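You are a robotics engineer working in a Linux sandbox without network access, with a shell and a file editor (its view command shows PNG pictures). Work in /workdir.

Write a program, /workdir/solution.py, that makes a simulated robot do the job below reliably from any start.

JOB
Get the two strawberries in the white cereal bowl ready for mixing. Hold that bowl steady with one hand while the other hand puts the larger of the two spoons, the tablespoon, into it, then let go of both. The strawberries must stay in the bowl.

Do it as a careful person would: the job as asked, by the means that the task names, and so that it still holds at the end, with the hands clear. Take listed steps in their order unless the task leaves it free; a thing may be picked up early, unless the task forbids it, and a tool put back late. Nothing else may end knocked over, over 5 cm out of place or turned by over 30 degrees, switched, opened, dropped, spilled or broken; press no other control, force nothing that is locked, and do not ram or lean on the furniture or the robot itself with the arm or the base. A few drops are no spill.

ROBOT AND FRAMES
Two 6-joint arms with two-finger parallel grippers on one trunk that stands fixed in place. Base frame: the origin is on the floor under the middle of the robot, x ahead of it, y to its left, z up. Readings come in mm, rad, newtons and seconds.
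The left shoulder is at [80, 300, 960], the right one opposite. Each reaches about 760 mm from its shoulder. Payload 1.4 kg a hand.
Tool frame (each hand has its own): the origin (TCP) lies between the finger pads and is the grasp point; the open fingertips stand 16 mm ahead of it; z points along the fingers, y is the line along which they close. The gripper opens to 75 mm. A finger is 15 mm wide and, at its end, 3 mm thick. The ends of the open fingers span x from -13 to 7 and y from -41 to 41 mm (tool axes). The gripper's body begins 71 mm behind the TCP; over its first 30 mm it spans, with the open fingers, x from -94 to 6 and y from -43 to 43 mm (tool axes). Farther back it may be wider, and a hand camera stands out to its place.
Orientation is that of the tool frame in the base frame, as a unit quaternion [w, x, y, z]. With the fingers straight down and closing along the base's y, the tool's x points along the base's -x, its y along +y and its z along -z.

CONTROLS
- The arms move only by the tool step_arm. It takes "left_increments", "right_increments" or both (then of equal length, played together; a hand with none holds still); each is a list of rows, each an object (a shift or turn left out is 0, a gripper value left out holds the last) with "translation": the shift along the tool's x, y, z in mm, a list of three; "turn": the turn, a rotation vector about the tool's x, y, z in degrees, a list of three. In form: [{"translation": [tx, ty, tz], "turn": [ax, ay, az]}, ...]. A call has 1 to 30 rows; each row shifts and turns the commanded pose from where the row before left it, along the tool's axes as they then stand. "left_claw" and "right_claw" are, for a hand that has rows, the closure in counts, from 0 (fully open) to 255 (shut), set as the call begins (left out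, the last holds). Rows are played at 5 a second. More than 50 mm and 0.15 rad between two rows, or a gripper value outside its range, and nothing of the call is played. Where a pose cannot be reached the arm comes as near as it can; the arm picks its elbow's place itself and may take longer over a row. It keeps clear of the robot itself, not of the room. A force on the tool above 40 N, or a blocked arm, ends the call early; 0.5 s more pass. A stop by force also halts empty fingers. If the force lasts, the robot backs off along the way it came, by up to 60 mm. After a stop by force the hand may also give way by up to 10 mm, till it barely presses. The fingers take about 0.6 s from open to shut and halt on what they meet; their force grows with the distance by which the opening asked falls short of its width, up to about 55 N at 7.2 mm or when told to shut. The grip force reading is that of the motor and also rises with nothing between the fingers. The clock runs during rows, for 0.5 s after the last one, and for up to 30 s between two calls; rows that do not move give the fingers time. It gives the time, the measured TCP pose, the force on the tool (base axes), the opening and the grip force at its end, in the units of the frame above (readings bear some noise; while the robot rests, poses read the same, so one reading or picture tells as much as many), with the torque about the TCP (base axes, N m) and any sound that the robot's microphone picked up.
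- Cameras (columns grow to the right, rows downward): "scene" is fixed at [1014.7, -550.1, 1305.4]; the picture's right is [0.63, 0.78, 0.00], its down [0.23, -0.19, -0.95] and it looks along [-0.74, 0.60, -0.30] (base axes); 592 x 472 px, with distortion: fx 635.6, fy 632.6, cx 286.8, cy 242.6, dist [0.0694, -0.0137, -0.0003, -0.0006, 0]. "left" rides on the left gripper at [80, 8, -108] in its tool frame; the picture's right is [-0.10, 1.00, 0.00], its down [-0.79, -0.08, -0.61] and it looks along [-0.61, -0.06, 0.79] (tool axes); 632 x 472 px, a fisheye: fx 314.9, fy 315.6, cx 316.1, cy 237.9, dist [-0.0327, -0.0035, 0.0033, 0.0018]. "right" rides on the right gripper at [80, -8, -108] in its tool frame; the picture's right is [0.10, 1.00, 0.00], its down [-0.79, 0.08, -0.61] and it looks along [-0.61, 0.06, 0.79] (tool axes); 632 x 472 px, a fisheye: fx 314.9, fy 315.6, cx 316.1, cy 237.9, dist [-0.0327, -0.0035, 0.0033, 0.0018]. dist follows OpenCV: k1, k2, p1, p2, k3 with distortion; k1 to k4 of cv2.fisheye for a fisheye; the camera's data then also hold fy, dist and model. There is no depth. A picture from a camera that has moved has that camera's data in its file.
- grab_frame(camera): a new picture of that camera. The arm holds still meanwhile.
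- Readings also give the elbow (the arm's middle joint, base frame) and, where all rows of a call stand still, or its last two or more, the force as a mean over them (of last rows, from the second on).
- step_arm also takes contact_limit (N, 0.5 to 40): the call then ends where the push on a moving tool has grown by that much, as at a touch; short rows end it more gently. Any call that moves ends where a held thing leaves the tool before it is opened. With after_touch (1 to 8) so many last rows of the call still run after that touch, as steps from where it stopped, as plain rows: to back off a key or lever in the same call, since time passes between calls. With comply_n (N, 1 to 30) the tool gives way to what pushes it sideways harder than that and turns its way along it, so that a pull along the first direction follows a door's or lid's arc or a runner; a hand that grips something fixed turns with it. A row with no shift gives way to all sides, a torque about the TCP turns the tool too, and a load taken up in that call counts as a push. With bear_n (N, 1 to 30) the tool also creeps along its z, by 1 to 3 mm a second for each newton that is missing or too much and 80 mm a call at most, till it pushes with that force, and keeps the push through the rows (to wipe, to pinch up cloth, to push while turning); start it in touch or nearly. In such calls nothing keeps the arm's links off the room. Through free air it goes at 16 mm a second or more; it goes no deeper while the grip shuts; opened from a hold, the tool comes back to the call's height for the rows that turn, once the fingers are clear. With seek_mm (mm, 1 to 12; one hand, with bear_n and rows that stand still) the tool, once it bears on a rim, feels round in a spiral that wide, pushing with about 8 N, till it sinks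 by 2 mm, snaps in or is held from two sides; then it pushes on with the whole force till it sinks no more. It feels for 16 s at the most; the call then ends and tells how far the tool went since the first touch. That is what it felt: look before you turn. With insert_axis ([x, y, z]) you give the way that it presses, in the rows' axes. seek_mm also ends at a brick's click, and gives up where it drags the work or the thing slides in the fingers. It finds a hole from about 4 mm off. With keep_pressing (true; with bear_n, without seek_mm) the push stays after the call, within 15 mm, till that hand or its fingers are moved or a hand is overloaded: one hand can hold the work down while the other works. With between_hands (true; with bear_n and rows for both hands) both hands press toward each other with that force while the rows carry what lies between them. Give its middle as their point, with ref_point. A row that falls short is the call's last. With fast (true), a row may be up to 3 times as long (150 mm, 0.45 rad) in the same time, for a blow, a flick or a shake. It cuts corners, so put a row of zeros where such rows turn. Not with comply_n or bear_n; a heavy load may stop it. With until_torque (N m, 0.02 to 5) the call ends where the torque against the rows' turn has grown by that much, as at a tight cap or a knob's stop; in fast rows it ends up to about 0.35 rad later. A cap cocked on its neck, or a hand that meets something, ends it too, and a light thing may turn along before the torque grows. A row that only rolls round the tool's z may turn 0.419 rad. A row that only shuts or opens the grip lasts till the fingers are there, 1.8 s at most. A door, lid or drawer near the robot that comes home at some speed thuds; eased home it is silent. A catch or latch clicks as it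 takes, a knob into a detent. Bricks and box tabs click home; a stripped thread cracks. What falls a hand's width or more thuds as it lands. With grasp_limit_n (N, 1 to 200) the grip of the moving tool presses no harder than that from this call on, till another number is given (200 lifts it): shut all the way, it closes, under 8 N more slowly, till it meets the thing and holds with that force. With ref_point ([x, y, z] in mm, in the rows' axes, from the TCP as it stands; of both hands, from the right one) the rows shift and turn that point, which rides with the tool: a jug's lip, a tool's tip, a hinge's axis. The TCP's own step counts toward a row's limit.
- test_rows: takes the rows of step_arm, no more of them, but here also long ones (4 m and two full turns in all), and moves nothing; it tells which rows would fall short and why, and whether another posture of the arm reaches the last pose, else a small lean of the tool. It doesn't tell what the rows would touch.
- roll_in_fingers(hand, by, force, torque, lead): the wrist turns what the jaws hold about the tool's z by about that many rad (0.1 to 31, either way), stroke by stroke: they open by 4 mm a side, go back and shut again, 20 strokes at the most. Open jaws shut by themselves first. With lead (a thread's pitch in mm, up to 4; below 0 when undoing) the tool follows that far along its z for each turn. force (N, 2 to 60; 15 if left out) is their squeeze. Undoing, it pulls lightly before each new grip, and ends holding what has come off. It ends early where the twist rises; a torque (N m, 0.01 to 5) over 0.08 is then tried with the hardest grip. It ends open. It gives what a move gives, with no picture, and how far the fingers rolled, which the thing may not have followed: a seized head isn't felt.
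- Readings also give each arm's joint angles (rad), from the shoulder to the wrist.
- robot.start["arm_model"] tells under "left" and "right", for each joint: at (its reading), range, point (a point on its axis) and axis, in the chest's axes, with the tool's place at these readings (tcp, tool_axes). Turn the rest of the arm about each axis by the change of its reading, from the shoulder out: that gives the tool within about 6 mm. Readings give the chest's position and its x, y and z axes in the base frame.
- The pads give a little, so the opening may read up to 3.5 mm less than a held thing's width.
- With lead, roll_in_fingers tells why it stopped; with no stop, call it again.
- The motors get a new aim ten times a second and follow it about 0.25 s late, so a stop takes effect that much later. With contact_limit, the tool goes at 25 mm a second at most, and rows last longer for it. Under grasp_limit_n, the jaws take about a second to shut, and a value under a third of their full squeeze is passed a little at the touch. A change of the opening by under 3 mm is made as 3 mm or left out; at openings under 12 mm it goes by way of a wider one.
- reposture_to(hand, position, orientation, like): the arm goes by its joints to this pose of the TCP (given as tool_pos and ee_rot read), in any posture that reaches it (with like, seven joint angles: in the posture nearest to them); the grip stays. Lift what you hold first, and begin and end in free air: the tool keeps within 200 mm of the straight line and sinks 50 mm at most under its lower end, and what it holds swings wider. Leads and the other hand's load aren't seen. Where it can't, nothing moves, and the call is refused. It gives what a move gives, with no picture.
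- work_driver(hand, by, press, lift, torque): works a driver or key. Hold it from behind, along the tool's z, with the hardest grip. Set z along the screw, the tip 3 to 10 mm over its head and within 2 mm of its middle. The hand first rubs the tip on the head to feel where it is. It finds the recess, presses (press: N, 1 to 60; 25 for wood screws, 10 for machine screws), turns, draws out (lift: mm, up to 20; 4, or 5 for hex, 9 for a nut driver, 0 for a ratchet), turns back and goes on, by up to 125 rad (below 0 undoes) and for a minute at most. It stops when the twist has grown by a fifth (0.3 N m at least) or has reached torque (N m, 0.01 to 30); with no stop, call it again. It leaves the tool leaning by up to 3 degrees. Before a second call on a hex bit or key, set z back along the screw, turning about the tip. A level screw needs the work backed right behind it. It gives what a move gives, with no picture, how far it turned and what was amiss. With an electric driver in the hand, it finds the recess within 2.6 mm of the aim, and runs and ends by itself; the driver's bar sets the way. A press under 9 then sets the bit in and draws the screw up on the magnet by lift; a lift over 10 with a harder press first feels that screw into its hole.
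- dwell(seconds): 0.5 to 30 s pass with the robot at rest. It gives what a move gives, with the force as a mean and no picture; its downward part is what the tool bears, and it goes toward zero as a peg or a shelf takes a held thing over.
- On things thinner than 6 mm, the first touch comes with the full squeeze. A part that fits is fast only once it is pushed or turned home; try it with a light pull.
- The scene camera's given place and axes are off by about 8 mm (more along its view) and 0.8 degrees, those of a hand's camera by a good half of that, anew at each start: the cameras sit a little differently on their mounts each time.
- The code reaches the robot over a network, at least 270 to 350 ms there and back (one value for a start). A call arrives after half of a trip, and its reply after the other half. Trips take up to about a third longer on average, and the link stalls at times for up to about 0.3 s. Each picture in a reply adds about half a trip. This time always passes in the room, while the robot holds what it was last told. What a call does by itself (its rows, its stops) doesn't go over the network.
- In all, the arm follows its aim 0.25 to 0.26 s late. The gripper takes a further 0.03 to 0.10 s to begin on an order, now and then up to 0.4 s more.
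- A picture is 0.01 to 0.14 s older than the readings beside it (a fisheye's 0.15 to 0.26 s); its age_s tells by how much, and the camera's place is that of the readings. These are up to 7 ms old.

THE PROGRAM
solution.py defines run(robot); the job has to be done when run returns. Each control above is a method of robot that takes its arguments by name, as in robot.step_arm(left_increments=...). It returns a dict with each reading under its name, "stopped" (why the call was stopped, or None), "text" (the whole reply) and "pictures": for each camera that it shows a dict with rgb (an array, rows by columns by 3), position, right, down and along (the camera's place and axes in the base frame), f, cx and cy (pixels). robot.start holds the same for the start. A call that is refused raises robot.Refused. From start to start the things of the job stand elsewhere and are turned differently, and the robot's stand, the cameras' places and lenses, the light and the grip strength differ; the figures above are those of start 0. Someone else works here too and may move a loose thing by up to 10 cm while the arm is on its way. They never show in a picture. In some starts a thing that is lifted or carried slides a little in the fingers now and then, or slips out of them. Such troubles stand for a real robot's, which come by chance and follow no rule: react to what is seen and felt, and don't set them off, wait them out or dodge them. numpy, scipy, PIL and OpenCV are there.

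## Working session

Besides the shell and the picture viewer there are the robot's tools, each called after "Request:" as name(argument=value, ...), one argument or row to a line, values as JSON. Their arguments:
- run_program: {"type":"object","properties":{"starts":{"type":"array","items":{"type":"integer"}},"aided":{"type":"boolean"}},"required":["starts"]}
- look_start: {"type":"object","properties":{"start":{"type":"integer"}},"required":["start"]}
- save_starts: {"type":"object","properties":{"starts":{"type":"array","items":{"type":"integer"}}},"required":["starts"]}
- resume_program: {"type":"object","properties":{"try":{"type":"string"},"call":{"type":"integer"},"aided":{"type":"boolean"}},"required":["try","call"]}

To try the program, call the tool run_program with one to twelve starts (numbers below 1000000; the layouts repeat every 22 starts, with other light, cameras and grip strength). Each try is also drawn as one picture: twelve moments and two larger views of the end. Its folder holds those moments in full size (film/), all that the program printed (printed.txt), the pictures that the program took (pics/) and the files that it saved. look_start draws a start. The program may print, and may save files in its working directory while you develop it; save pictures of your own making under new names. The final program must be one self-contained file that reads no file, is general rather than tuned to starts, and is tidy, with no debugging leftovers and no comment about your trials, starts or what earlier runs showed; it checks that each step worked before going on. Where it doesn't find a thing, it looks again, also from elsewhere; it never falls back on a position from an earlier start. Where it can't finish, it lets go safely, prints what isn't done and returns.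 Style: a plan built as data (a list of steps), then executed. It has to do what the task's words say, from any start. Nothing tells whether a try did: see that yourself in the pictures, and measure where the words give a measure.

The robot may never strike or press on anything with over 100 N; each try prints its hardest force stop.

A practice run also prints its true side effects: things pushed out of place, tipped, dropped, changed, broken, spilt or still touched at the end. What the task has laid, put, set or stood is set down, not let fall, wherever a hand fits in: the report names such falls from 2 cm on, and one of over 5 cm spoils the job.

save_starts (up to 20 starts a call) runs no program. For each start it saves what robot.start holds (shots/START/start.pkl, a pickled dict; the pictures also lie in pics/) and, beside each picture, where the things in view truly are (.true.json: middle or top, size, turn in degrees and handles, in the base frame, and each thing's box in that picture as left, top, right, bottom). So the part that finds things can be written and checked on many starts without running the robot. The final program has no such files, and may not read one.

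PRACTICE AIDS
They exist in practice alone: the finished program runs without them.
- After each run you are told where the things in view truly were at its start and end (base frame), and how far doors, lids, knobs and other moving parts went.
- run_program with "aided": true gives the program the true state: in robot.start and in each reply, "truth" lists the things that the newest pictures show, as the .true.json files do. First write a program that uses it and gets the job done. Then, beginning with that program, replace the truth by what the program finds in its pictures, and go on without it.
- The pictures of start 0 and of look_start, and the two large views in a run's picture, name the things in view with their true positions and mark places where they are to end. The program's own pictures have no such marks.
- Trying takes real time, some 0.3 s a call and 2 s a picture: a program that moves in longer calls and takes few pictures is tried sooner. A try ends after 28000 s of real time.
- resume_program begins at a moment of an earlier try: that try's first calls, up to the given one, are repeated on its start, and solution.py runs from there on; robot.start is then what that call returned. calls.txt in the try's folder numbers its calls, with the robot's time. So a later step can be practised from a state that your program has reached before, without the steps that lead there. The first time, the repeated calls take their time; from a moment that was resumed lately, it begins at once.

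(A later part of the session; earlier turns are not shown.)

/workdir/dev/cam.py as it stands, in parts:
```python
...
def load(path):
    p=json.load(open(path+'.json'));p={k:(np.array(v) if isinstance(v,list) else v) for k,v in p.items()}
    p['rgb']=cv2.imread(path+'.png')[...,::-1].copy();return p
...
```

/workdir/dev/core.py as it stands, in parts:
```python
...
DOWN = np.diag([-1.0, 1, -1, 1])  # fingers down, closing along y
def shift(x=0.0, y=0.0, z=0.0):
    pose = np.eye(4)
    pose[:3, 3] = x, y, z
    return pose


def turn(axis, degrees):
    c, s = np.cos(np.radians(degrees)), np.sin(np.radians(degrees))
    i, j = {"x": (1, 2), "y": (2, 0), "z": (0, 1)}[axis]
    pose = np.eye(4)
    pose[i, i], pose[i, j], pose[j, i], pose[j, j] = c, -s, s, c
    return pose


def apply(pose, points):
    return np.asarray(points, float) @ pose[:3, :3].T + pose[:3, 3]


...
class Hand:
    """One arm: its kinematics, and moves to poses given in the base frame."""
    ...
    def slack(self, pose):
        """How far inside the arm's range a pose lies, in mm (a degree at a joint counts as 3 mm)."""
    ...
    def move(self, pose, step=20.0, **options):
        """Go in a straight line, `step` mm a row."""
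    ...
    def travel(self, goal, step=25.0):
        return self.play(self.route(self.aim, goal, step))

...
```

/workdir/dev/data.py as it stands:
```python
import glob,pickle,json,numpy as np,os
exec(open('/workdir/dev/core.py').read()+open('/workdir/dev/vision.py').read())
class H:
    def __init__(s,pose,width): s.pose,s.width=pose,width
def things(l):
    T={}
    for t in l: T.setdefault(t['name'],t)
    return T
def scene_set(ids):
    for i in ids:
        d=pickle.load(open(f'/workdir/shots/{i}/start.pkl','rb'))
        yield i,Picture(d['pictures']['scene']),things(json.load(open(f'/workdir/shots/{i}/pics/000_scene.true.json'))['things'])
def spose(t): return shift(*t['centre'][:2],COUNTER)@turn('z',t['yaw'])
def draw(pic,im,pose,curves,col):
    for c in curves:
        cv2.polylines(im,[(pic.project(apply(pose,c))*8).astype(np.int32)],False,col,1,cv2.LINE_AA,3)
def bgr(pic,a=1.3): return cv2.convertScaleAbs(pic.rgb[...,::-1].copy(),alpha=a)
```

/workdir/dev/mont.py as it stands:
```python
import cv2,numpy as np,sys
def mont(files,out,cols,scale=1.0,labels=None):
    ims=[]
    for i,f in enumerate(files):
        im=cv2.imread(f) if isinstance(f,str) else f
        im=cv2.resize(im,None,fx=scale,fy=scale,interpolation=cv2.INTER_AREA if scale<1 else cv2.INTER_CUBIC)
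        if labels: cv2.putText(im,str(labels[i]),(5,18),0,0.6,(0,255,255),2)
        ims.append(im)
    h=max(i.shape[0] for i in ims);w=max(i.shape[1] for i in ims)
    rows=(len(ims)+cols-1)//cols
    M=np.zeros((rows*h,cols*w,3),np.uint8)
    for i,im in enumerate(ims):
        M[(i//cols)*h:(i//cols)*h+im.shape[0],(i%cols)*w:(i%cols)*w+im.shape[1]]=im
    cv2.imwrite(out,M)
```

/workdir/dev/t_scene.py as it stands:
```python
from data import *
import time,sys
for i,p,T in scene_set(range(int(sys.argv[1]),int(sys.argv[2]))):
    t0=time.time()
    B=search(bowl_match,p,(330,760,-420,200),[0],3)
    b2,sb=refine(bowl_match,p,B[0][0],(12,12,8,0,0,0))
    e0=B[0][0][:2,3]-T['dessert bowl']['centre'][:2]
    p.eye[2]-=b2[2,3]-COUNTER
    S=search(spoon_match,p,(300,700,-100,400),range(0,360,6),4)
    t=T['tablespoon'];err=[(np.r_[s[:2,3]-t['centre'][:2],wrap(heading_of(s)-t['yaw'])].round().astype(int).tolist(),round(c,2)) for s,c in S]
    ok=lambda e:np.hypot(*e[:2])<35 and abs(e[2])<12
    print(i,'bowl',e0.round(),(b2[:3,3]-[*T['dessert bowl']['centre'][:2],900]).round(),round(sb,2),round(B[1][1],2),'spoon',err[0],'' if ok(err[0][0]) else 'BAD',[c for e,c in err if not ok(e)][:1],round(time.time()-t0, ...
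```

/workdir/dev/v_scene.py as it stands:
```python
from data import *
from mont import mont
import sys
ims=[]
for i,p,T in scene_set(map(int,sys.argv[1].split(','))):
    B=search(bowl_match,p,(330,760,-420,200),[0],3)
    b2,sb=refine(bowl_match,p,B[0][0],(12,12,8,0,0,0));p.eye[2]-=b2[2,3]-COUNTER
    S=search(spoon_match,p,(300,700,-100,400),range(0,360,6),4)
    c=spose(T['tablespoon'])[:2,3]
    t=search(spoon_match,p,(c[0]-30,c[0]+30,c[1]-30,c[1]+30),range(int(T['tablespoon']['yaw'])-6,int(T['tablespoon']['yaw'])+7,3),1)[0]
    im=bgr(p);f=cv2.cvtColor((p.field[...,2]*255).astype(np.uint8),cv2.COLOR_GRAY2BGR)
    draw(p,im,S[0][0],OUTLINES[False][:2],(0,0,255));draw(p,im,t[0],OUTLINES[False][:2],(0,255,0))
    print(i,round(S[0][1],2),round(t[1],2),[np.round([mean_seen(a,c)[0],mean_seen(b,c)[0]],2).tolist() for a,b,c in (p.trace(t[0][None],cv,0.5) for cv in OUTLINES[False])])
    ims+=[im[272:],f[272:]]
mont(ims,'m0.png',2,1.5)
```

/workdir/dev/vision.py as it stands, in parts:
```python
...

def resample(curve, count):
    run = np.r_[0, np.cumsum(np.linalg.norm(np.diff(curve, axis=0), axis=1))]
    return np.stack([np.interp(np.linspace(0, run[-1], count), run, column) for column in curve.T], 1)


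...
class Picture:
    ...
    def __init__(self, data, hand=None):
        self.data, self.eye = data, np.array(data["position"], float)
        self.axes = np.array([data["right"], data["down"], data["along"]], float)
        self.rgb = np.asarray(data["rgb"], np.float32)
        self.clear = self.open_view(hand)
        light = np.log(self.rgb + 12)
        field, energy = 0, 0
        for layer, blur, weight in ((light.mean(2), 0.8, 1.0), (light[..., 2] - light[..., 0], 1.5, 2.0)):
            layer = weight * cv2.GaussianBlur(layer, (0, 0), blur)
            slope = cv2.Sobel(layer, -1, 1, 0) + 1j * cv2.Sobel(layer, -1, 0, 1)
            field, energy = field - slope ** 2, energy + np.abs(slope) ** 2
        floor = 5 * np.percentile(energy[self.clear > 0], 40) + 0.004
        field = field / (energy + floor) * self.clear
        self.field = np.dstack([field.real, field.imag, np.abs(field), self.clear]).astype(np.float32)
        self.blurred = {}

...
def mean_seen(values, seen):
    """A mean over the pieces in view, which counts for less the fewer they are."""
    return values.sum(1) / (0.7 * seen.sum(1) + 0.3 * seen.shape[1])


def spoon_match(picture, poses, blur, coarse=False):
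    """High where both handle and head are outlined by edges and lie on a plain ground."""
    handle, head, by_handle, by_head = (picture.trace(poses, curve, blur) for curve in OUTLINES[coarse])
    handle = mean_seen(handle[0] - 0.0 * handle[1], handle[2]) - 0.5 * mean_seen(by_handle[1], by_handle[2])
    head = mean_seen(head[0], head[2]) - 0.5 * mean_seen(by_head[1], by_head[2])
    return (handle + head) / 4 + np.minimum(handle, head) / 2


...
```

View /workdir/dev/m0.png

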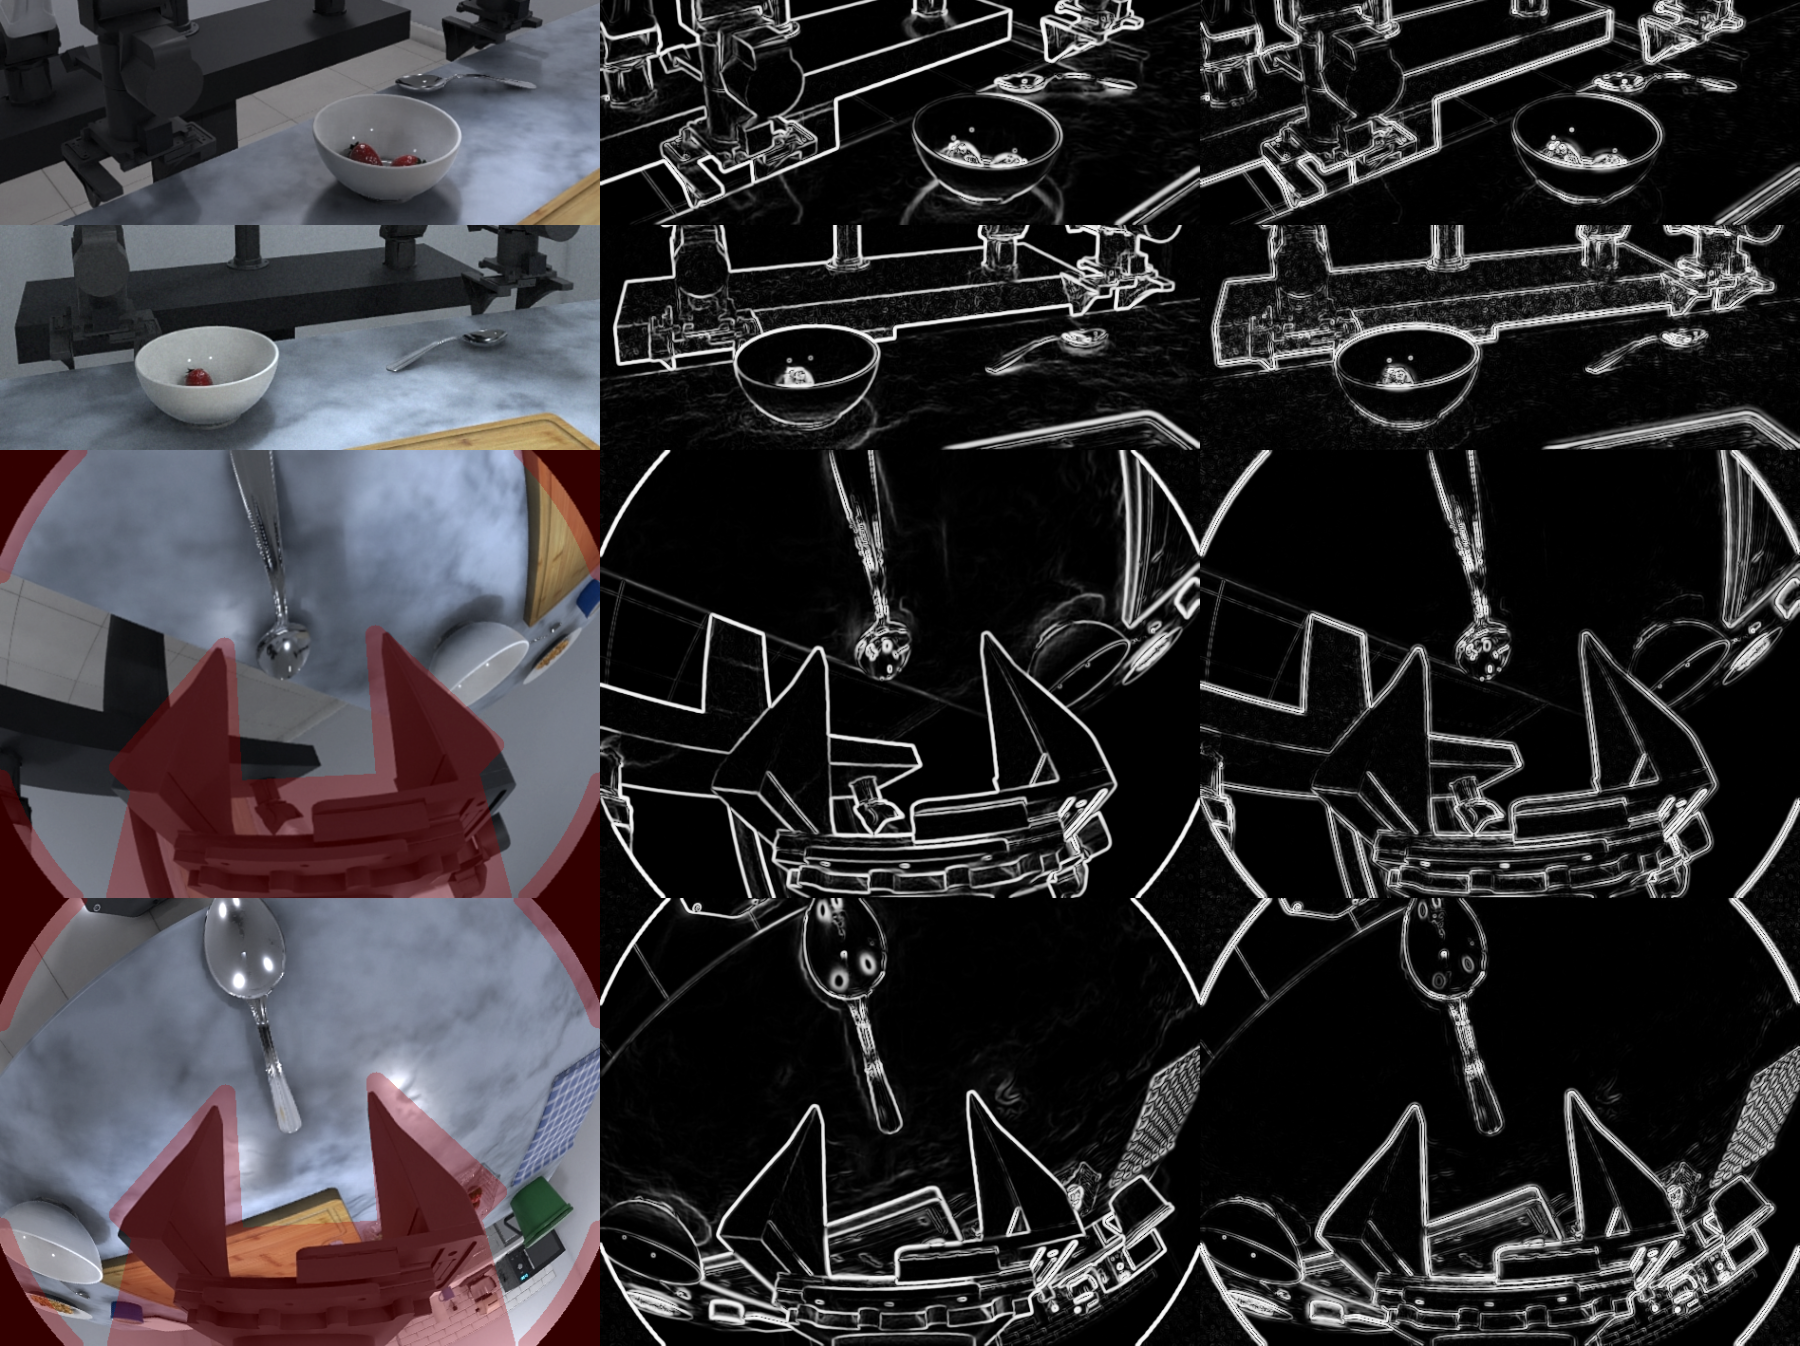

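```bash
cd /workdir/dev && python - <<'E'
s=open('vision.py').read()
old=s[s.index("        light = np.log(self.rgb + 12)"):s.index("        self.blurred = {}")]
new='''        light = np.log(self.rgb + 12)
        grey, self.warmth = light.mean(2), cv2.GaussianBlur(light[..., 0] - light[..., 2], (0, 0), 1.5)
        detail = cv2.GaussianBlur(grey, (0, 0), 0.8) - HP * cv2.GaussianBlur(grey, (0, 0), 2.5)
        slope = cv2.Sobel(detail, -1, 1, 0) + 1j * cv2.Sobel(detail, -1, 0, 1)
        energy = np.abs(slope) ** 2
        field = -slope ** 2 / (energy + FLOOR + 8 * np.percentile(energy[self.clear > 0], 40)) * self.clear
        clutter = np.maximum(np.abs(field), np.clip(4 * self.warmth - 1.2, 0, 1) * self.clear)
        self.field = np.dstack([field.real, field.imag, clutter, self.clear]).astype(np.float32)
'''
s=s.replace(old,new).replace("def resample(","import os\nHP=float(os.environ.get('HP',1));FLOOR=float(os.environ.get('FLOOR',0.1));SUR=float(os.environ.get('SUR',0.7))\ndef resample(",1)
s=s.replace("- 0.5 * mean_seen(by_handle","- SUR * mean_seen(by_handle").replace("- 0.5 * mean_seen(by_head","- SUR * mean_seen(by_head")
open('vision.py','w').write(s)
E
(python t_scene.py 0 20 > /tmp/a.txt & python t_scene.py 20 40 > /tmp/b.txt; wait; cat /tmp/a.txt /tmp/b.txt)
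```

```text
0 bowl [4. 8.] [19. -9. 14.] 0.51 0.18 spoon ([-125, -198, 42], 0.22) BAD [0.22] 1.7
1 bowl [-2. -7.] [-46.   2. -15.] 0.57 0.17 spoon ([-204, 6, 45], 0.25) BAD [0.25] 1.5
2 bowl [11. -2.] [-2. -1. -6.] 0.68 0.18 spoon ([-165, -286, -151], 0.25) BAD [0.25] 1.3
3 bowl [-8. -7.] [ 8. -5.  7.] 0.67 0.17 spoon ([-98, -102, 151], 0.2) BAD [0.2] 1.3
4 bowl [-29.  23.] [-16.  12.   7.] 0.66 0.22 spoon ([-210, -36, 15], 0.24) BAD [0.24] 1.4
5 bowl [6. 3.] [ 6.  3. -0.] 0.68 0.18 spoon ([152, -73, -61], 0.23) BAD [0.23] 1.4
6 bowl [19.  6.] [ 9. -8. -8.] 0.56 0.16 spoon ([-180, 234, 173], 0.32) BAD [0.32] 1.2
7 bowl [-1. -7.] [ -8. -11.  -6.] 0.62 0.21 spoon ([-109, -27, -134], 0.2) BAD [0.2] 1.2
8 bowl [-14.  -9.] [-41. -21. -10.] 0.56 0.16 spoon ([-84, 121, 171], 0.23) BAD [0.23] 1.1
9 bowl [ 13. -12.] [ 12. -12.  -0.] 0.56 0.16 spoon ([-65, -239, 100], 0.23) BAD [0.23] 1.5
10 bowl [17.  2.] [12. -5. -4.] 0.6 0.18 spoon ([12, -3, 0], 0.29)  [0.21] 1.1
11 bowl [-30.  12.] [-14.   2.  11.] 0.6 0.14 spoon ([-19, 12, 1], 0.33)  [0.19] 1.3
12 bowl [43. 31.] [-49. -10. -47.] 0.5 0.15 spoon ([-101, 148, 74], 0.23) BAD [0.23] 1.6
13 bowl [8. 1.] [ 6.  2. -1.] 0.52 0.12 spoon ([-126, -115, 32], 0.17) BAD [0.17] 1.5
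14 bowl [12. 28.] [ -4.  -1. -17.] 0.54 0.16 spoon ([-5, 0, -1], 0.35)  [0.19] 1.1
15 bowl [23. -4.] [-17.   5. -24.] 0.68 0.21 spoon ([-104, -293, 115], 0.22) BAD [0.22] 1.4
16 bowl [-15.   3.] [-10.   4.   3.] 0.66 0.16 spoon ([-47, 0, 132], 0.27) BAD [0.27] 1.4
17 bowl [4. 5.] [-27. -12. -20.] 0.57 0.11 spoon ([-94, 137, 175], 0.17) BAD [0.17] 1.0
18 bowl [ 25. -21.] [-19.  -9. -19.] 0.63 0.28 spoon ([177, -77, 67], 0.23) BAD [0.23] 1.4
19 bowl [-13.  16.] [-15.  17.  -1.] 0.64 0.12 spoon ([-15, 21, 2], 0.29)  [0.18] 1.5
20 bowl [-14.  -5.] [-2. -4. 10.] 0.61 0.12 spoon ([211, 19, 115], 0.21) BAD [0.21] 1.6
21 bowl [ -1. -10.] [11. -9.  8.] 0.65 0.19 spoon ([-32, -40, 130], 0.26) BAD [0.26] 1.1
22 bowl [-22.  -5.] [-13.  -3.   6.] 0.59 0.09 spoon ([-12, -4, -1], 0.28)  [0.2] 1.5
23 bowl [-8. -3.] [-6. -3.  1.] 0.62 0.15 spoon ([-169, -50, 48], 0.17) BAD [0.17] 1.4
24 bowl [-37.   2.] [-35.   3.   1.] 0.64 0.16 spoon ([-121, -238, -131], 0.22) BAD [0.22] 1.3
25 bowl [  2. -11.] [ 1. -5.  4.] 0.54 0.12 spoon ([3, -2, 0], 0.23)  [0.12] 1.4
26 bowl [13. -2.] [-13.  -7. -15.] 0.65 0.15 spoon ([-5, 3, 0], 0.36)  [0.19] 1.4
27 bowl [21.  3.] [ -2.   3. -13.] 0.62 0.22 spoon ([148, -4, 101], 0.22) BAD [0.22] 1.4
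28 bowl [15. 14.] [ -7.  18. -14.] 0.58 0.15 spoon ([-204, -156, 165], 0.23) BAD [0.23] 1.3
29 bowl [-10.  -7.] [-3. -6.  4.] 0.64 0.16 spoon ([-114, -39, -139], 0.19) BAD [0.19] 1.3
30 bowl [8. 3.] [-19. -15. -18.] 0.55 0.19 spoon ([-83, 123, 166], 0.3) BAD [0.3] 1.0
31 bowl [-11. -12.] [20. -5. 24.] 0.59 0.15 spoon ([-60, -120, 121], 0.16) BAD [0.16] 1.4
32 bowl [5. 2.] [5. 2. 0.] 0.64 0.13 spoon ([-98, -139, 79], 0.24) BAD [0.24] 1.3
33 bowl [-44. -18.] [-19.  -5.   9.] 0.57 0.15 spoon ([-15, 6, -2], 0.3)  [0.24] 1.3
34 bowl [-8. -7.] [-78.  -8. -23.] 0.58 0.2 spoon ([-138, -22, -105], 0.23) BAD [0.23] 1.5
35 bowl [18.  4.] [ -2.  -8. -16.] 0.59 0.15 spoon ([-5, -5, 2], 0.29)  [0.24] 1.2
36 bowl [ 33. -12.] [  6. -15. -17.] 0.68 0.16 spoon ([7, -13, 0], 0.33)  [0.2] 1.3
37 bowl [-6. 13.] [-16.   7.  -8.] 0.59 0.24 spoon ([203, -54, -93], 0.24) BAD [0.24] 1.4
38 bowl [14. -8.] [-23.  11. -18.] 0.62 0.21 spoon ([-123, -164, 109], 0.22) BAD [0.22] 1.4
39 bowl [29. -3.] [  9.  -6. -12.] 0.66 0.15 spoon ([-35, 4, 145], 0.24) BAD [0.24] 1.2
```

```bash
cd /workdir/dev && python v_scene.py 0,1,2,5,6,16
```

```text
0 0.22 0.22 [[0.44999998807907104, 0.6499999761581421], [0.5099999904632568, 0.75], [0.2199999988079071, 0.30000001192092896], [0.20999999344348907, 0.41999998688697815]]
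1 0.25 0.13 [[0.4000000059604645, 0.6399999856948853], [0.4399999976158142, 0.7400000095367432], [0.2199999988079071, 0.4000000059604645], [0.20999999344348907, 0.4399999976158142]]
2 0.25 0.17 [[0.4699999988079071, 0.6299999952316284], [0.44999998807907104, 0.7400000095367432], [0.25, 0.3100000023841858], [0.3400000035762787, 0.4399999976158142]]
5 0.23 0.24 [[0.44999998807907104, 0.699999988079071], [0.4099999964237213, 0.6800000071525574], [0.03999999910593033, 0.09000000357627869], [0.10000000149011612, 0.3100000023841858]]
6 0.32 0.3 [[0.4000000059604645, 0.5799999833106995], [0.4000000059604645, 0.699999988079071], [0.07000000029802322, 0.12999999523162842], [0.05999999865889549, 0.14000000059604645]]
16 0.27 0.23 [[0.41999998688697815, 0.5], [0.3700000047683716, 0.550000011920929], [0.1899999976158142, 0.27000001072883606], [0.1599999964237213, 0.20000000298023224]]
```

View /workdir/dev/m0.png

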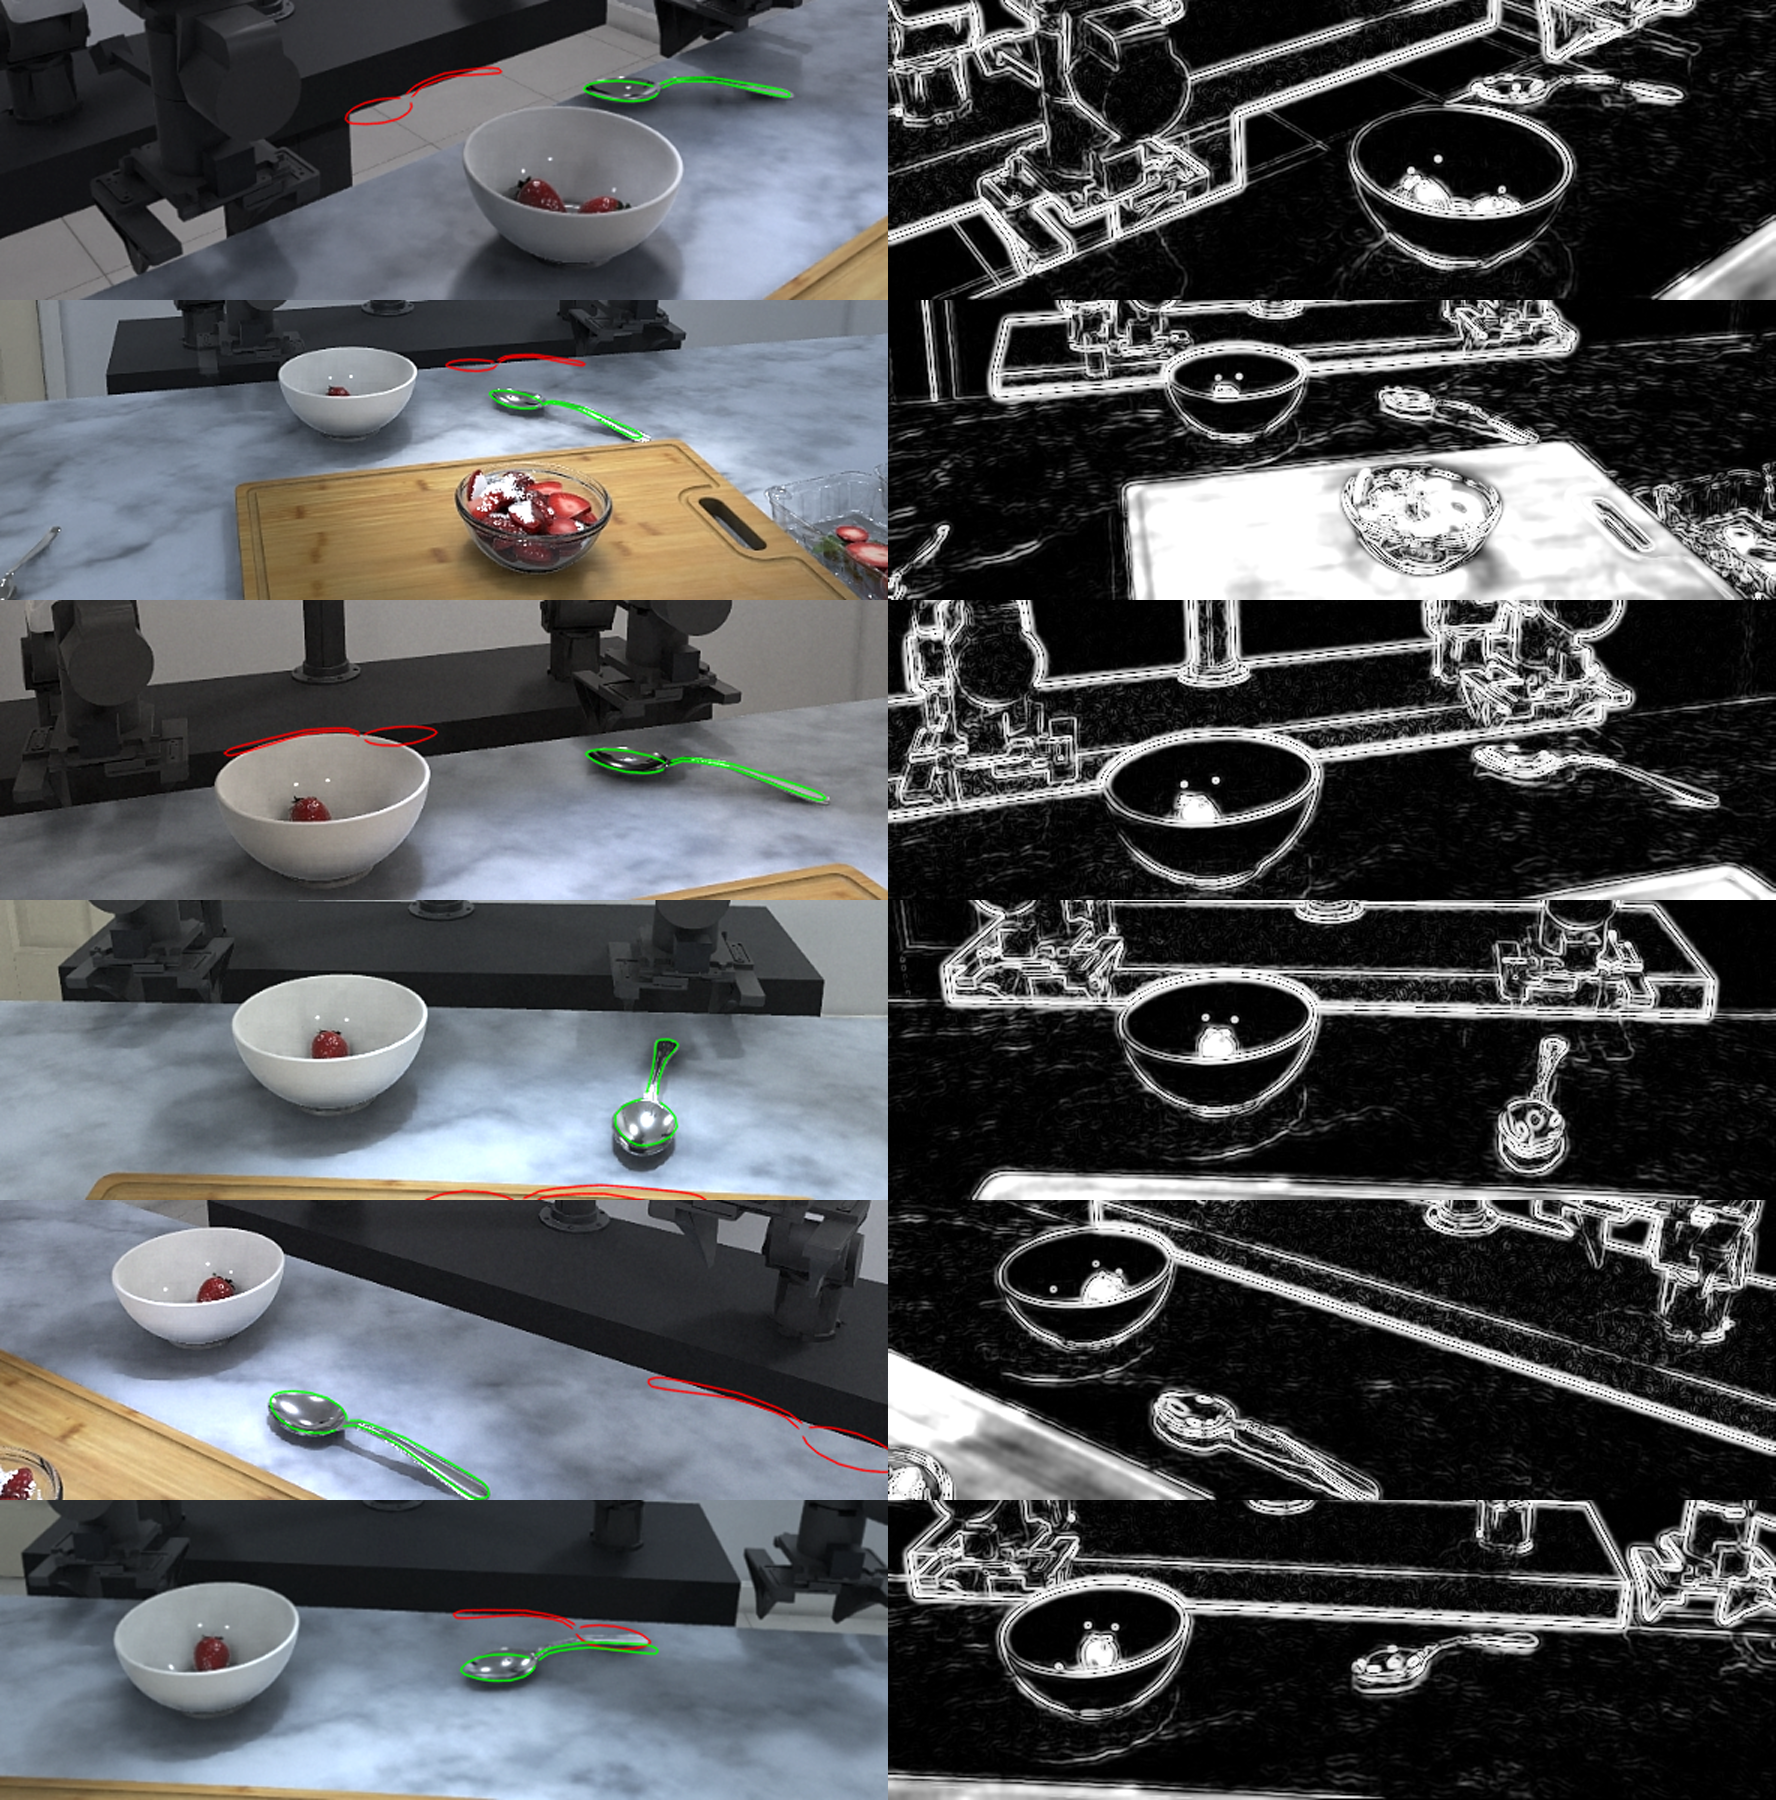

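```bash
cd /workdir/dev && cat > t.py <<'E'
from data import *
class Rb: start=pickle.load(open('/workdir/shots/0/start.pkl','rb'))
L=Hand(Rb,'left');R=Hand(Rb,'right')
for pitch in (0,10,20,30,40):
    for x,y in((300,200),(350,200),(400,200),(350,100),(400,50),(450,300)):
        zs=[z for z in range(1000,1400,10) if L.slack(shift(x,y,z)@turn('y',-pitch)@DOWN)>10]
        if zs:
            P=shift(x,y,zs[-1])@turn('y',-pitch)@DOWN;c=apply(P,(80,8,-108));h=c[2]-900
            print(pitch,x,y,zs[-1],'cam',c.round(),'sees',[round(c[0]+h*np.tan(np.radians(a+pitch))) for a in(-4,31,45)])
import collections
for i in range(22):
    d=pickle.load(open(f'/workdir/shots/{i}/start.pkl','rb'));T=things(json.load(open(f'/workdir/shots/{i}/pics/000_scene.true.json'))['things'])
    print(i,np.round(T['dessert bowl']['centre'][:2]),np.round(T['tablespoon']['centre'][:2]),round(T['tablespoon']['yaw']),np.round(d['left_tool_pos']),np.round(d['right_tool_pos']),[(k,v['centre'][0]) for k,v in T.items() if 'door' in k or 'counter' in k or 'board' in k][:2])
E
python t.py
```

```text
0 300 200 1010 cam [ 220.  208. 1118.] sees [205, 351, 438]
0 350 200 1000 cam [ 270.  208. 1108.] sees [255, 395, 478]
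10 300 200 1050 cam [ 202.  208. 1142.] sees [228, 413, 549]
10 350 200 1050 cam [ 252.  208. 1142.] sees [278, 463, 599]
10 400 200 1030 cam [ 302.  208. 1122.] sees [326, 496, 620]
10 350 100 1030 cam [ 252.  108. 1122.] sees [276, 446, 570]
10 450 300 1020 cam [ 352.  308. 1112.] sees [375, 537, 656]
20 300 200 1090 cam [ 188.  208. 1164.] sees [264, 514, 754]
20 350 200 1090 cam [ 238.  208. 1164.] sees [314, 564, 804]
20 400 200 1080 cam [ 288.  208. 1154.] sees [361, 602, 833]
20 350 100 1070 cam [ 238.  108. 1144.] sees [308, 539, 761]
20 400 50 1040 cam [ 288.   58. 1114.] sees [349, 552, 747]
20 450 300 1080 cam [ 338.  308. 1154.] sees [411, 652, 883]
30 300 200 1130 cam [ 177.  208. 1184.] sees [315, 688, 1235]
30 350 200 1140 cam [ 227.  208. 1194.] sees [370, 756, 1322]
30 400 200 1130 cam [ 277.  208. 1184.] sees [415, 788, 1335]
30 350 100 1120 cam [ 227.  108. 1174.] sees [360, 720, 1248]
30 400 50 1090 cam [ 277.   58. 1144.] sees [395, 716, 1186]
30 450 300 1130 cam [ 327.  308. 1184.] sees [465, 838, 1385]
40 300 200 1170 cam [ 169.  208. 1201.] sees [388, 1044, 3613]
40 350 200 1190 cam [ 219.  208. 1221.] sees [453, 1152, 3892]
40 400 200 1180 cam [ 269.  208. 1211.] sees [495, 1173, 3828]
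40 350 100 1160 cam [ 219.  108. 1191.] sees [431, 1065, 3549]
40 400 50 1140 cam [ 269.   58. 1171.] sees [466, 1057, 3370]
40 450 300 1180 cam [ 319.  308. 1211.] sees [545, 1223, 3878]
0 [ 600. -100.] [513. 151.] -126 [398. 301. 887.] [ 398. -299.  886.] [('right island cupboard door', 529.0), ('left island cupboard door', 529.0)]
1 [ 500. -150.] [532.  95.] -137 [299. 246. 884.] [ 300. -246.  884.] [('right island cupboard door', 429.0), ('left island cupboard door', 429.0)]
2 [ 500. -100.] [468. 227.] -129 [300. 244. 886.] [ 301. -244.  884.] [('right island cupboard door', 429.0), ('left island cupboard door', 429.0)]
3 [500. -50.] [472. 190.] -65 [299. 244. 885.] [ 300. -244.  884.] [('left island cupboard door', 429.0), ('right island cupboard door', 429.0)]
4 [ 500. -100.] [518.  73.] 39 [303. 245. 887.] [ 301. -246.  884.] [('right island cupboard door', 429.0), ('left island cupboard door', 429.0)]
5 [500. -50.] [494. 200.] -16 [300. 243. 885.] [ 300. -245.  884.] [('left island cupboard door', 429.0), ('right island cupboard door', 429.0)]
6 [ 450. -150.] [510.  81.] -89 [ 305.  299. 1033.] [ 237. -463. 1034.] []
7 [ 500. -100.] [473. 105.] -136 [301. 246. 885.] [ 300. -246.  884.] [('right island cupboard door', 429.0), ('left island cupboard door', 429.0)]
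8 [ 450. -150.] [385. 180.] -82 [ 306.  302. 1033.] [ 237. -463. 1034.] []
9 [ 500. -150.] [431. 180.] 170 [290. 377. 886.] [ 300. -245.  885.] [('right island cupboard door', 429.0)]
10 [ 500. -150.] [459.  51.] -10 [303. 244. 887.] [ 300. -244.  884.] [('right island cupboard door', 429.0), ('left island cupboard door', 429.0)]
11 [ 450. -150.] [379. 148.] 78 [ 306.  300. 1032.] [ 237. -462. 1034.] []
12 [ 550. -100.] [470. 188.] 18 [306. 300. 884.] [ 308. -300.  884.] [('right island cupboard door', 479.0), ('left island cupboard door', 479.0)]
13 [500. -50.] [482. 137.] 54 [302. 246. 887.] [ 302. -245.  886.] [('left island cupboard door', 429.0), ('right island cupboard door', 429.0)]
14 [ 500. -150.] [488.  67.] 172 [299. 246. 885.] [ 301. -244.  885.] [('right island cupboard door', 429.0), ('left island cupboard door', 429.0)]
15 [500. -50.] [420. 220.] 174 [245. 482. 884.] [ 300. -244.  884.] [('right island cupboard door', 429.0)]
16 [ 500. -100.] [422. 202.] -62 [267. 466. 888.] [ 299. -244.  884.] [('right island cupboard door', 429.0)]
17 [ 500. -150.] [433. 124.] -88 [300. 244. 885.] [ 299. -246.  884.] [('right island cupboard door', 429.0), ('left island cupboard door', 429.0)]
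18 [ 500. -100.] [456. 232.] -152 [261. 471. 886.] [ 300. -246.  884.] [('right island cupboard door', 429.0)]
19 [ 600. -200.] [550. 121.] 101 [397. 300. 886.] [ 398. -301.  885.] [('right island cupboard door', 529.0)]
20 [550. -50.] [481. 121.] -30 [306. 300. 885.] [ 308. -302.  885.] [('left island cupboard door', 479.0), ('right island cupboard door', 479.0)]
21 [ 500. -100.] [418. 117.] -48 [300. 246. 885.] [ 300. -246.  884.] [('right island cupboard door', 429.0), ('left island cupboard door', 429.0)]
```

```bash
cd /workdir/dev && sed -i '/# DEBUG/d' core.py && cat > debug.py <<'E'


import pickle, sys, traceback, builtins
_run = run
_LOG, _TXT = [], []
def dbg(*a):
    _TXT.append(' '.join(str(np.round(x, 2).tolist()) if isinstance(x, (np.ndarray, float, np.floating)) else str(x) for x in a))
def _pose(r, side):
    w, x, y, z = r[side + "_ee_rot"]; p = shift(*r[side + "_tool_pos"]); p[:3, :3] = Rotation.from_quat([x, y, z, w]).as_matrix(); return p
def _chain():
    return '<'.join(f.name for f in traceback.extract_stack()[::-1][2:6] if f.name not in ('play', 'run', '<module>', '<lambda>', '<listcomp>', '<genexpr>'))
class _Proxy:
    def __init__(s, r): s.r, s.start, s.Refused, s.last, s.n = r, r.start, r.Refused, r.start, 0
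    def step_arm(s, **k):
        r = s.last = s.r.step_arm(**k); s.n += 1
        for side in ('left', 'right'):
            if side + '_increments' in k:
                dbg(f"  c{s.n} t{r['time']:.0f} {side[0]} n{len(k[side+'_increments'])}", r[side + '_tool_pos'], 'F', r[side + '_ft_force'], 'w', r[side + '_grip_width'], r['stopped'] or '',
                    {a: b for a, b in k.items() if 'incr' not in a} or '', _chain(), [l for l in r['text'].split('\n') if 'sound' in l.lower() or 'heard' in l.lower()] or '')
        return r
    def grab_frame(s, camera):
        r = s.r.grab_frame(camera=camera); s.n += 1
        T = {}
        for t in r.get('truth', []): T.setdefault(t['name'], t)
        dbg(f"  c{s.n} pic {len(_LOG)} {camera} {_chain()}", *[f"| {n[-5:]} {T[n]['centre']} y{T[n].get('yaw')} t{T[n].get('tilt')}" for n in ('tablespoon', 'dessert bowl') if n in T])
        _LOG.append((_chain(), camera, {k: r[k] for k in ('pictures', 'truth') if k in r}, _pose(s.last, 'left'), _pose(s.last, 'right'), s.last['left_grip_width'], s.last['right_grip_width']))
        return r
    def __getattr__(s, n):
        s.n += 1
        return getattr(s.r, n)
def print(*a):
    dbg('PRINT', *a); builtins.print(*a)
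def run(robot):
    try: _run(_Proxy(robot))
    finally:
        pickle.dump(_LOG, open('log.pkl', 'wb')); open('dbg.txt', 'w').write('\n'.join(_TXT) + '\n')
E
cat > survey.py <<'E'

def run(robot):
    L,R=Hand(robot,'left'),Hand(robot,'right')
    b=[t for t in robot.start['truth'] if t['name']=='dessert bowl'][0]['centre']
    for h,y in((L,170),(R,-220)):
        if h.aim[2,3]<1000: h.move(shift(z=1010-h.aim[2,3])@h.aim,30)
        h.travel(shift(b[0]-150,y,1075)@turn('y',-20)@DOWN,35)
        robot.grab_frame(camera=h.side)
    robot.grab_frame(camera='scene')
E
cat core.py survey.py debug.py > ../solution.py
```

```text
(no output)
```

Request:
run_program(
  starts=[44,45,48,50,52,55,58,59,62,63],
  aided=true,
)

```text
start 44: the program ran to its end; ended at 11 s after 7 calls; force stops 0; side effects: none; picture: runs/007_start44/film.png
truly, at the start (base frame, mm): tablespoon middle [513.0, 151.0, 910.0], turned -126.0 degrees; dessert bowl middle [600.0, -100.0, 934.0], turned -90.0 degrees; strawberry middle [582.0, -107.0, 921.0], turned -62.0 degrees; strawberry middle [616.0, -86.0, 921.0], turned -79.0 degrees; right island cupboard door middle [529.0, -179.0, 511.0], turned to 0.0 degrees (shut 0.0, open 108.0); left island cupboard door middle [529.0, 179.0, 511.0], turned to 0.0 degrees (shut 0.0, open 108.0); top cutlery unit drawer middle [728.0, 582.0, 780.0], slid to 0.0 (shut 0.0, open 475.0); top utensil unit drawer middle [728.0, -582.0, 780.0], slid to 0.0 (shut 0.0, open 475.0)
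truly, at the end (base frame, mm): tablespoon middle [513.0, 151.0, 910.0], turned -126.0 degrees; dessert bowl middle [600.0, -100.0, 934.0], turned -90.0 degrees; strawberry middle [582.0, -107.0, 921.0], turned -62.0 degrees; strawberry middle [616.0, -86.0, 921.0], turned -79.0 degrees
truly, parts that move: right island cupboard door turns from 0 (shut) to 108 (open) degrees: 0 at the start, 0 to 0 on the way, 0 at the end; left island cupboard door turns from 0 (shut) to 108 (open) degrees: 0 at the start, 0 to 0 on the way, 0 at the end; top cutlery unit drawer slides from 0 (shut) to 475 (open) mm: 0 at the start, 0 to 0 on the way, 0 at the end; top utensil unit drawer slides from 0 (shut) to 475 (open) mm: 0 at the start, 0 to 0 on the way, 0 at the end

start 45: the program ran to its end; ended at 10 s after 7 calls; force stops 0; side effects: none; picture: runs/007_start45/film.png
truly, at the start (base frame, mm): tablespoon middle [532.0, 95.0, 910.0], turned -137.0 degrees; dessert bowl middle [500.0, -150.0, 934.0], turned -90.0 degrees; strawberry middle [482.0, -157.0, 921.0], turned -62.0 degrees; strawberry middle [516.0, -136.0, 921.0], turned -79.0 degrees; right island cupboard door middle [429.0, -229.0, 511.0], turned to 0.0 degrees (shut 0.0, open 108.0); left island cupboard door middle [429.0, 129.0, 511.0], turned to 0.0 degrees (shut 0.0, open 108.0)
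truly, at the end (base frame, mm): tablespoon middle [532.0, 95.0, 910.0], turned -137.0 degrees; dessert bowl middle [500.0, -150.0, 934.0], turned -90.0 degrees; strawberry middle [482.0, -157.0, 921.0], turned -62.0 degrees; strawberry middle [516.0, -136.0, 921.0], turned -79.0 degrees
truly, parts that move: right island cupboard door turns from 0 (shut) to 108 (open) degrees: 0 at the start, 0 to 0 on the way, 0 at the end; left island cupboard door turns from 0 (shut) to 108 (open) degrees: 0 at the start, 0 to 0 on the way, 0 at the end

start 48: the program ran to its end; ended at 9 s after 7 calls; force stops 0; side effects: none; picture: runs/007_start48/film.png
truly, at the start (base frame, mm): tablespoon middle [518.0, 73.0, 910.0], turned 39.0 degrees; dessert bowl middle [500.0, -100.0, 934.0], turned -90.0 degrees; strawberry middle [482.0, -107.0, 921.0], turned -62.0 degrees; strawberry middle [516.0, -86.0, 921.0], turned -79.0 degrees; right island cupboard door middle [429.0, -179.0, 511.0], turned to 0.0 degrees (shut 0.0, open 108.0); left island cupboard door middle [429.0, 179.0, 511.0], turned to 0.0 degrees (shut 0.0, open 108.0)
truly, at the end (base frame, mm): tablespoon middle [518.0, 73.0, 910.0], turned 39.0 degrees; dessert bowl middle [500.0, -100.0, 934.0], turned -90.0 degrees; strawberry middle [482.0, -107.0, 921.0], turned -62.0 degrees; strawberry middle [516.0, -86.0, 921.0], turned -79.0 degrees
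truly, parts that move: right island cupboard door turns from 0 (shut) to 108 (open) degrees: 0 at the start, 0 to 0 on the way, 0 at the end; left island cupboard door turns from 0 (shut) to 108 (open) degrees: 0 at the start, 0 to 0 on the way, 0 at the end

start 50: the program ran to its end; ended at 9 s after 5 calls; force stops 0; side effects: none; picture: runs/007_start50/film.png
truly, at the start (base frame, mm): tablespoon middle [510.0, 81.0, 910.0], turned -89.0 degrees; dessert bowl middle [450.0, -150.0, 934.0], turned -90.0 degrees; strawberry middle [432.0, -157.0, 921.0], turned -62.0 degrees; strawberry middle [466.0, -136.0, 921.0], turned -79.0 degrees; top cutlery unit drawer middle [578.0, 532.0, 780.0], slid to 0.0 (shut 0.0, open 475.0)
truly, at the end (base frame, mm): tablespoon middle [510.0, 81.0, 910.0], turned -89.0 degrees; dessert bowl middle [450.0, -150.0, 934.0], turned -90.0 degrees; strawberry middle [432.0, -157.0, 921.0], turned -62.0 degrees; strawberry middle [466.0, -136.0, 921.0], turned -79.0 degrees
truly, parts that move: top cutlery unit drawer slides from 0 (shut) to 475 (open) mm: 0 at the start, 0 to 0 on the way, 0 at the end

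start 52: the program ran to its end; ended at 9 s after 5 calls; force stops 0; side effects: none; picture: runs/007_start52/film.png
truly, at the start (base frame, mm): tablespoon middle [385.0, 180.0, 910.0], turned -82.0 degrees; dessert bowl middle [450.0, -150.0, 934.0], turned -90.0 degrees; strawberry middle [432.0, -157.0, 921.0], turned -62.0 degrees; strawberry middle [466.0, -136.0, 921.0], turned -79.0 degrees; top cutlery unit drawer middle [578.0, 532.0, 780.0], slid to 0.0 (shut 0.0, open 475.0)
truly, at the end (base frame, mm): tablespoon middle [385.0, 180.0, 910.0], turned -82.0 degrees; dessert bowl middle [450.0, -150.0, 934.0], turned -90.0 degrees; strawberry middle [432.0, -157.0, 921.0], turned -62.0 degrees; strawberry middle [466.0, -136.0, 921.0], turned -79.0 degrees
truly, parts that move: top cutlery unit drawer slides from 0 (shut) to 475 (open) mm: 0 at the start, 0 to 0 on the way, 0 at the end

start 55: the program ran to its end; ended at 10 s after 5 calls; force stops 0; side effects: none; picture: runs/007_start55/film.png
truly, at the start (base frame, mm): tablespoon middle [379.0, 148.0, 910.0], turned 78.0 degrees; dessert bowl middle [450.0, -150.0, 934.0], turned -90.0 degrees; strawberry middle [432.0, -157.0, 921.0], turned -62.0 degrees; strawberry middle [466.0, -136.0, 921.0], turned -79.0 degrees
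truly, at the end (base frame, mm): tablespoon middle [379.0, 148.0, 910.0], turned 78.0 degrees; dessert bowl middle [450.0, -150.0, 934.0], turned -90.0 degrees; strawberry middle [432.0, -157.0, 921.0], turned -62.0 degrees; strawberry middle [466.0, -136.0, 921.0], turned -79.0 degrees

start 58: the program ran to its end; ended at 9 s after 7 calls; force stops 0; side effects: none; picture: runs/007_start58/film.png
truly, at the start (base frame, mm): tablespoon middle [488.0, 67.0, 910.0], turned 172.0 degrees; dessert bowl middle [500.0, -150.0, 934.0], turned -90.0 degrees; strawberry middle [482.0, -157.0, 921.0], turned -62.0 degrees; right island cupboard door middle [429.0, -229.0, 511.0], turned to 0.0 degrees (shut 0.0, open 108.0); left island cupboard door middle [429.0, 129.0, 511.0], turned to 0.0 degrees (shut 0.0, open 108.0); top cutlery unit drawer middle [628.0, 532.0, 780.0], slid to 0.0 (shut 0.0, open 475.0)
truly, at the end (base frame, mm): tablespoon middle [488.0, 67.0, 910.0], turned 172.0 degrees; dessert bowl middle [500.0, -150.0, 934.0], turned -90.0 degrees; strawberry middle [482.0, -157.0, 921.0], turned -62.0 degrees; strawberry middle [516.0, -136.0, 921.0], turned -79.0 degrees
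truly, parts that move: right island cupboard door turns from 0 (shut) to 108 (open) degrees: 0 at the start, 0 to 0 on the way, 0 at the end; left island cupboard door turns from 0 (shut) to 108 (open) degrees: 0 at the start, 0 to 0 on the way, 0 at the end; top cutlery unit drawer slides from 0 (shut) to 475 (open) mm: 0 at the start, 0 to 0 on the way, 0 at the end

start 59: the program ran to its end; ended at 12 s after 7 calls; force stops 0; side effects: none; picture: runs/007_start59/film.png
truly, at the start (base frame, mm): tablespoon middle [420.0, 220.0, 910.0], turned 174.0 degrees; dessert bowl middle [500.0, -50.0, 934.0], turned -90.0 degrees; strawberry middle [482.0, -57.0, 921.0], turned -62.0 degrees; right island cupboard door middle [429.0, -129.0, 511.0], turned to 0.0 degrees (shut 0.0, open 108.0); top cutlery unit drawer middle [628.0, 632.0, 780.0], slid to 0.0 (shut 0.0, open 475.0); top utensil unit drawer middle [628.0, -532.0, 780.0], slid to 0.0 (shut 0.0, open 475.0)
truly, at the end (base frame, mm): tablespoon middle [420.0, 220.0, 910.0], turned 174.0 degrees; dessert bowl middle [500.0, -50.0, 934.0], turned -90.0 degrees; strawberry middle [482.0, -57.0, 921.0], turned -62.0 degrees; strawberry middle [516.0, -36.0, 921.0], turned -79.0 degrees; teaspoon middle [715.0, -350.0, 907.0], turned -15.0 degrees
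truly, parts that move: right island cupboard door turns from 0 (shut) to 108 (open) degrees: 0 at the start, 0 to 0 on the way, 0 at the end; top cutlery unit drawer slides from 0 (shut) to 475 (open) mm: 0 at the start, 0 to 0 on the way, 0 at the end; top utensil unit drawer slides from 0 (shut) to 475 (open) mm: 0 at the start, 0 to 0 on the way, 0 at the end

start 62: the program ran to its end; ended at 12 s after 7 calls; force stops 0; side effects: none; picture: runs/007_start62/film.png
truly, at the start (base frame, mm): tablespoon middle [456.0, 232.0, 910.0], turned -152.0 degrees; dessert bowl middle [500.0, -100.0, 934.0], turned -90.0 degrees; strawberry middle [482.0, -107.0, 921.0], turned -62.0 degrees; top cutlery unit drawer middle [628.0, 582.0, 780.0], slid to 0.0 (shut 0.0, open 475.0); right island cupboard door middle [429.0, -179.0, 511.0], turned to 0.0 degrees (shut 0.0, open 108.0)
truly, at the end (base frame, mm): tablespoon middle [456.0, 232.0, 910.0], turned -152.0 degrees; dessert bowl middle [500.0, -100.0, 934.0], turned -90.0 degrees; strawberry middle [482.0, -107.0, 921.0], turned -62.0 degrees; strawberry middle [516.0, -86.0, 921.0], turned -79.0 degrees
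truly, parts that move: top cutlery unit drawer slides from 0 (shut) to 475 (open) mm: 0 at the start, 0 to 0 on the way, 0 at the end; right island cupboard door turns from 0 (shut) to 108 (open) degrees: 0 at the start, 0 to 0 on the way, 0 at the end

start 63: the program ran to its end; ended at 10 s after 7 calls; force stops 0; side effects: none; picture: runs/007_start63/film.png
truly, at the start (base frame, mm): tablespoon middle [550.0, 121.0, 910.0], turned 101.0 degrees; dessert bowl middle [600.0, -200.0, 934.0], turned -90.0 degrees; strawberry middle [582.0, -207.0, 921.0], turned -62.0 degrees; top cutlery unit drawer middle [728.0, 482.0, 780.0], slid to 0.0 (shut 0.0, open 475.0); right island cupboard door middle [529.0, -279.0, 511.0], turned to 0.0 degrees (shut 0.0, open 108.0)
truly, at the end (base frame, mm): tablespoon middle [550.0, 121.0, 910.0], turned 101.0 degrees; dessert bowl middle [600.0, -200.0, 934.0], turned -90.0 degrees; strawberry middle [582.0, -207.0, 921.0], turned -62.0 degrees; strawberry middle [616.0, -186.0, 921.0], turned -79.0 degrees
truly, parts that move: top cutlery unit drawer slides from 0 (shut) to 475 (open) mm: 0 at the start, 0 to 0 on the way, 0 at the end; right island cupboard door turns from 0 (shut) to 108 (open) degrees: 0 at the start, 0 to 0 on the way, 0 at the end
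```

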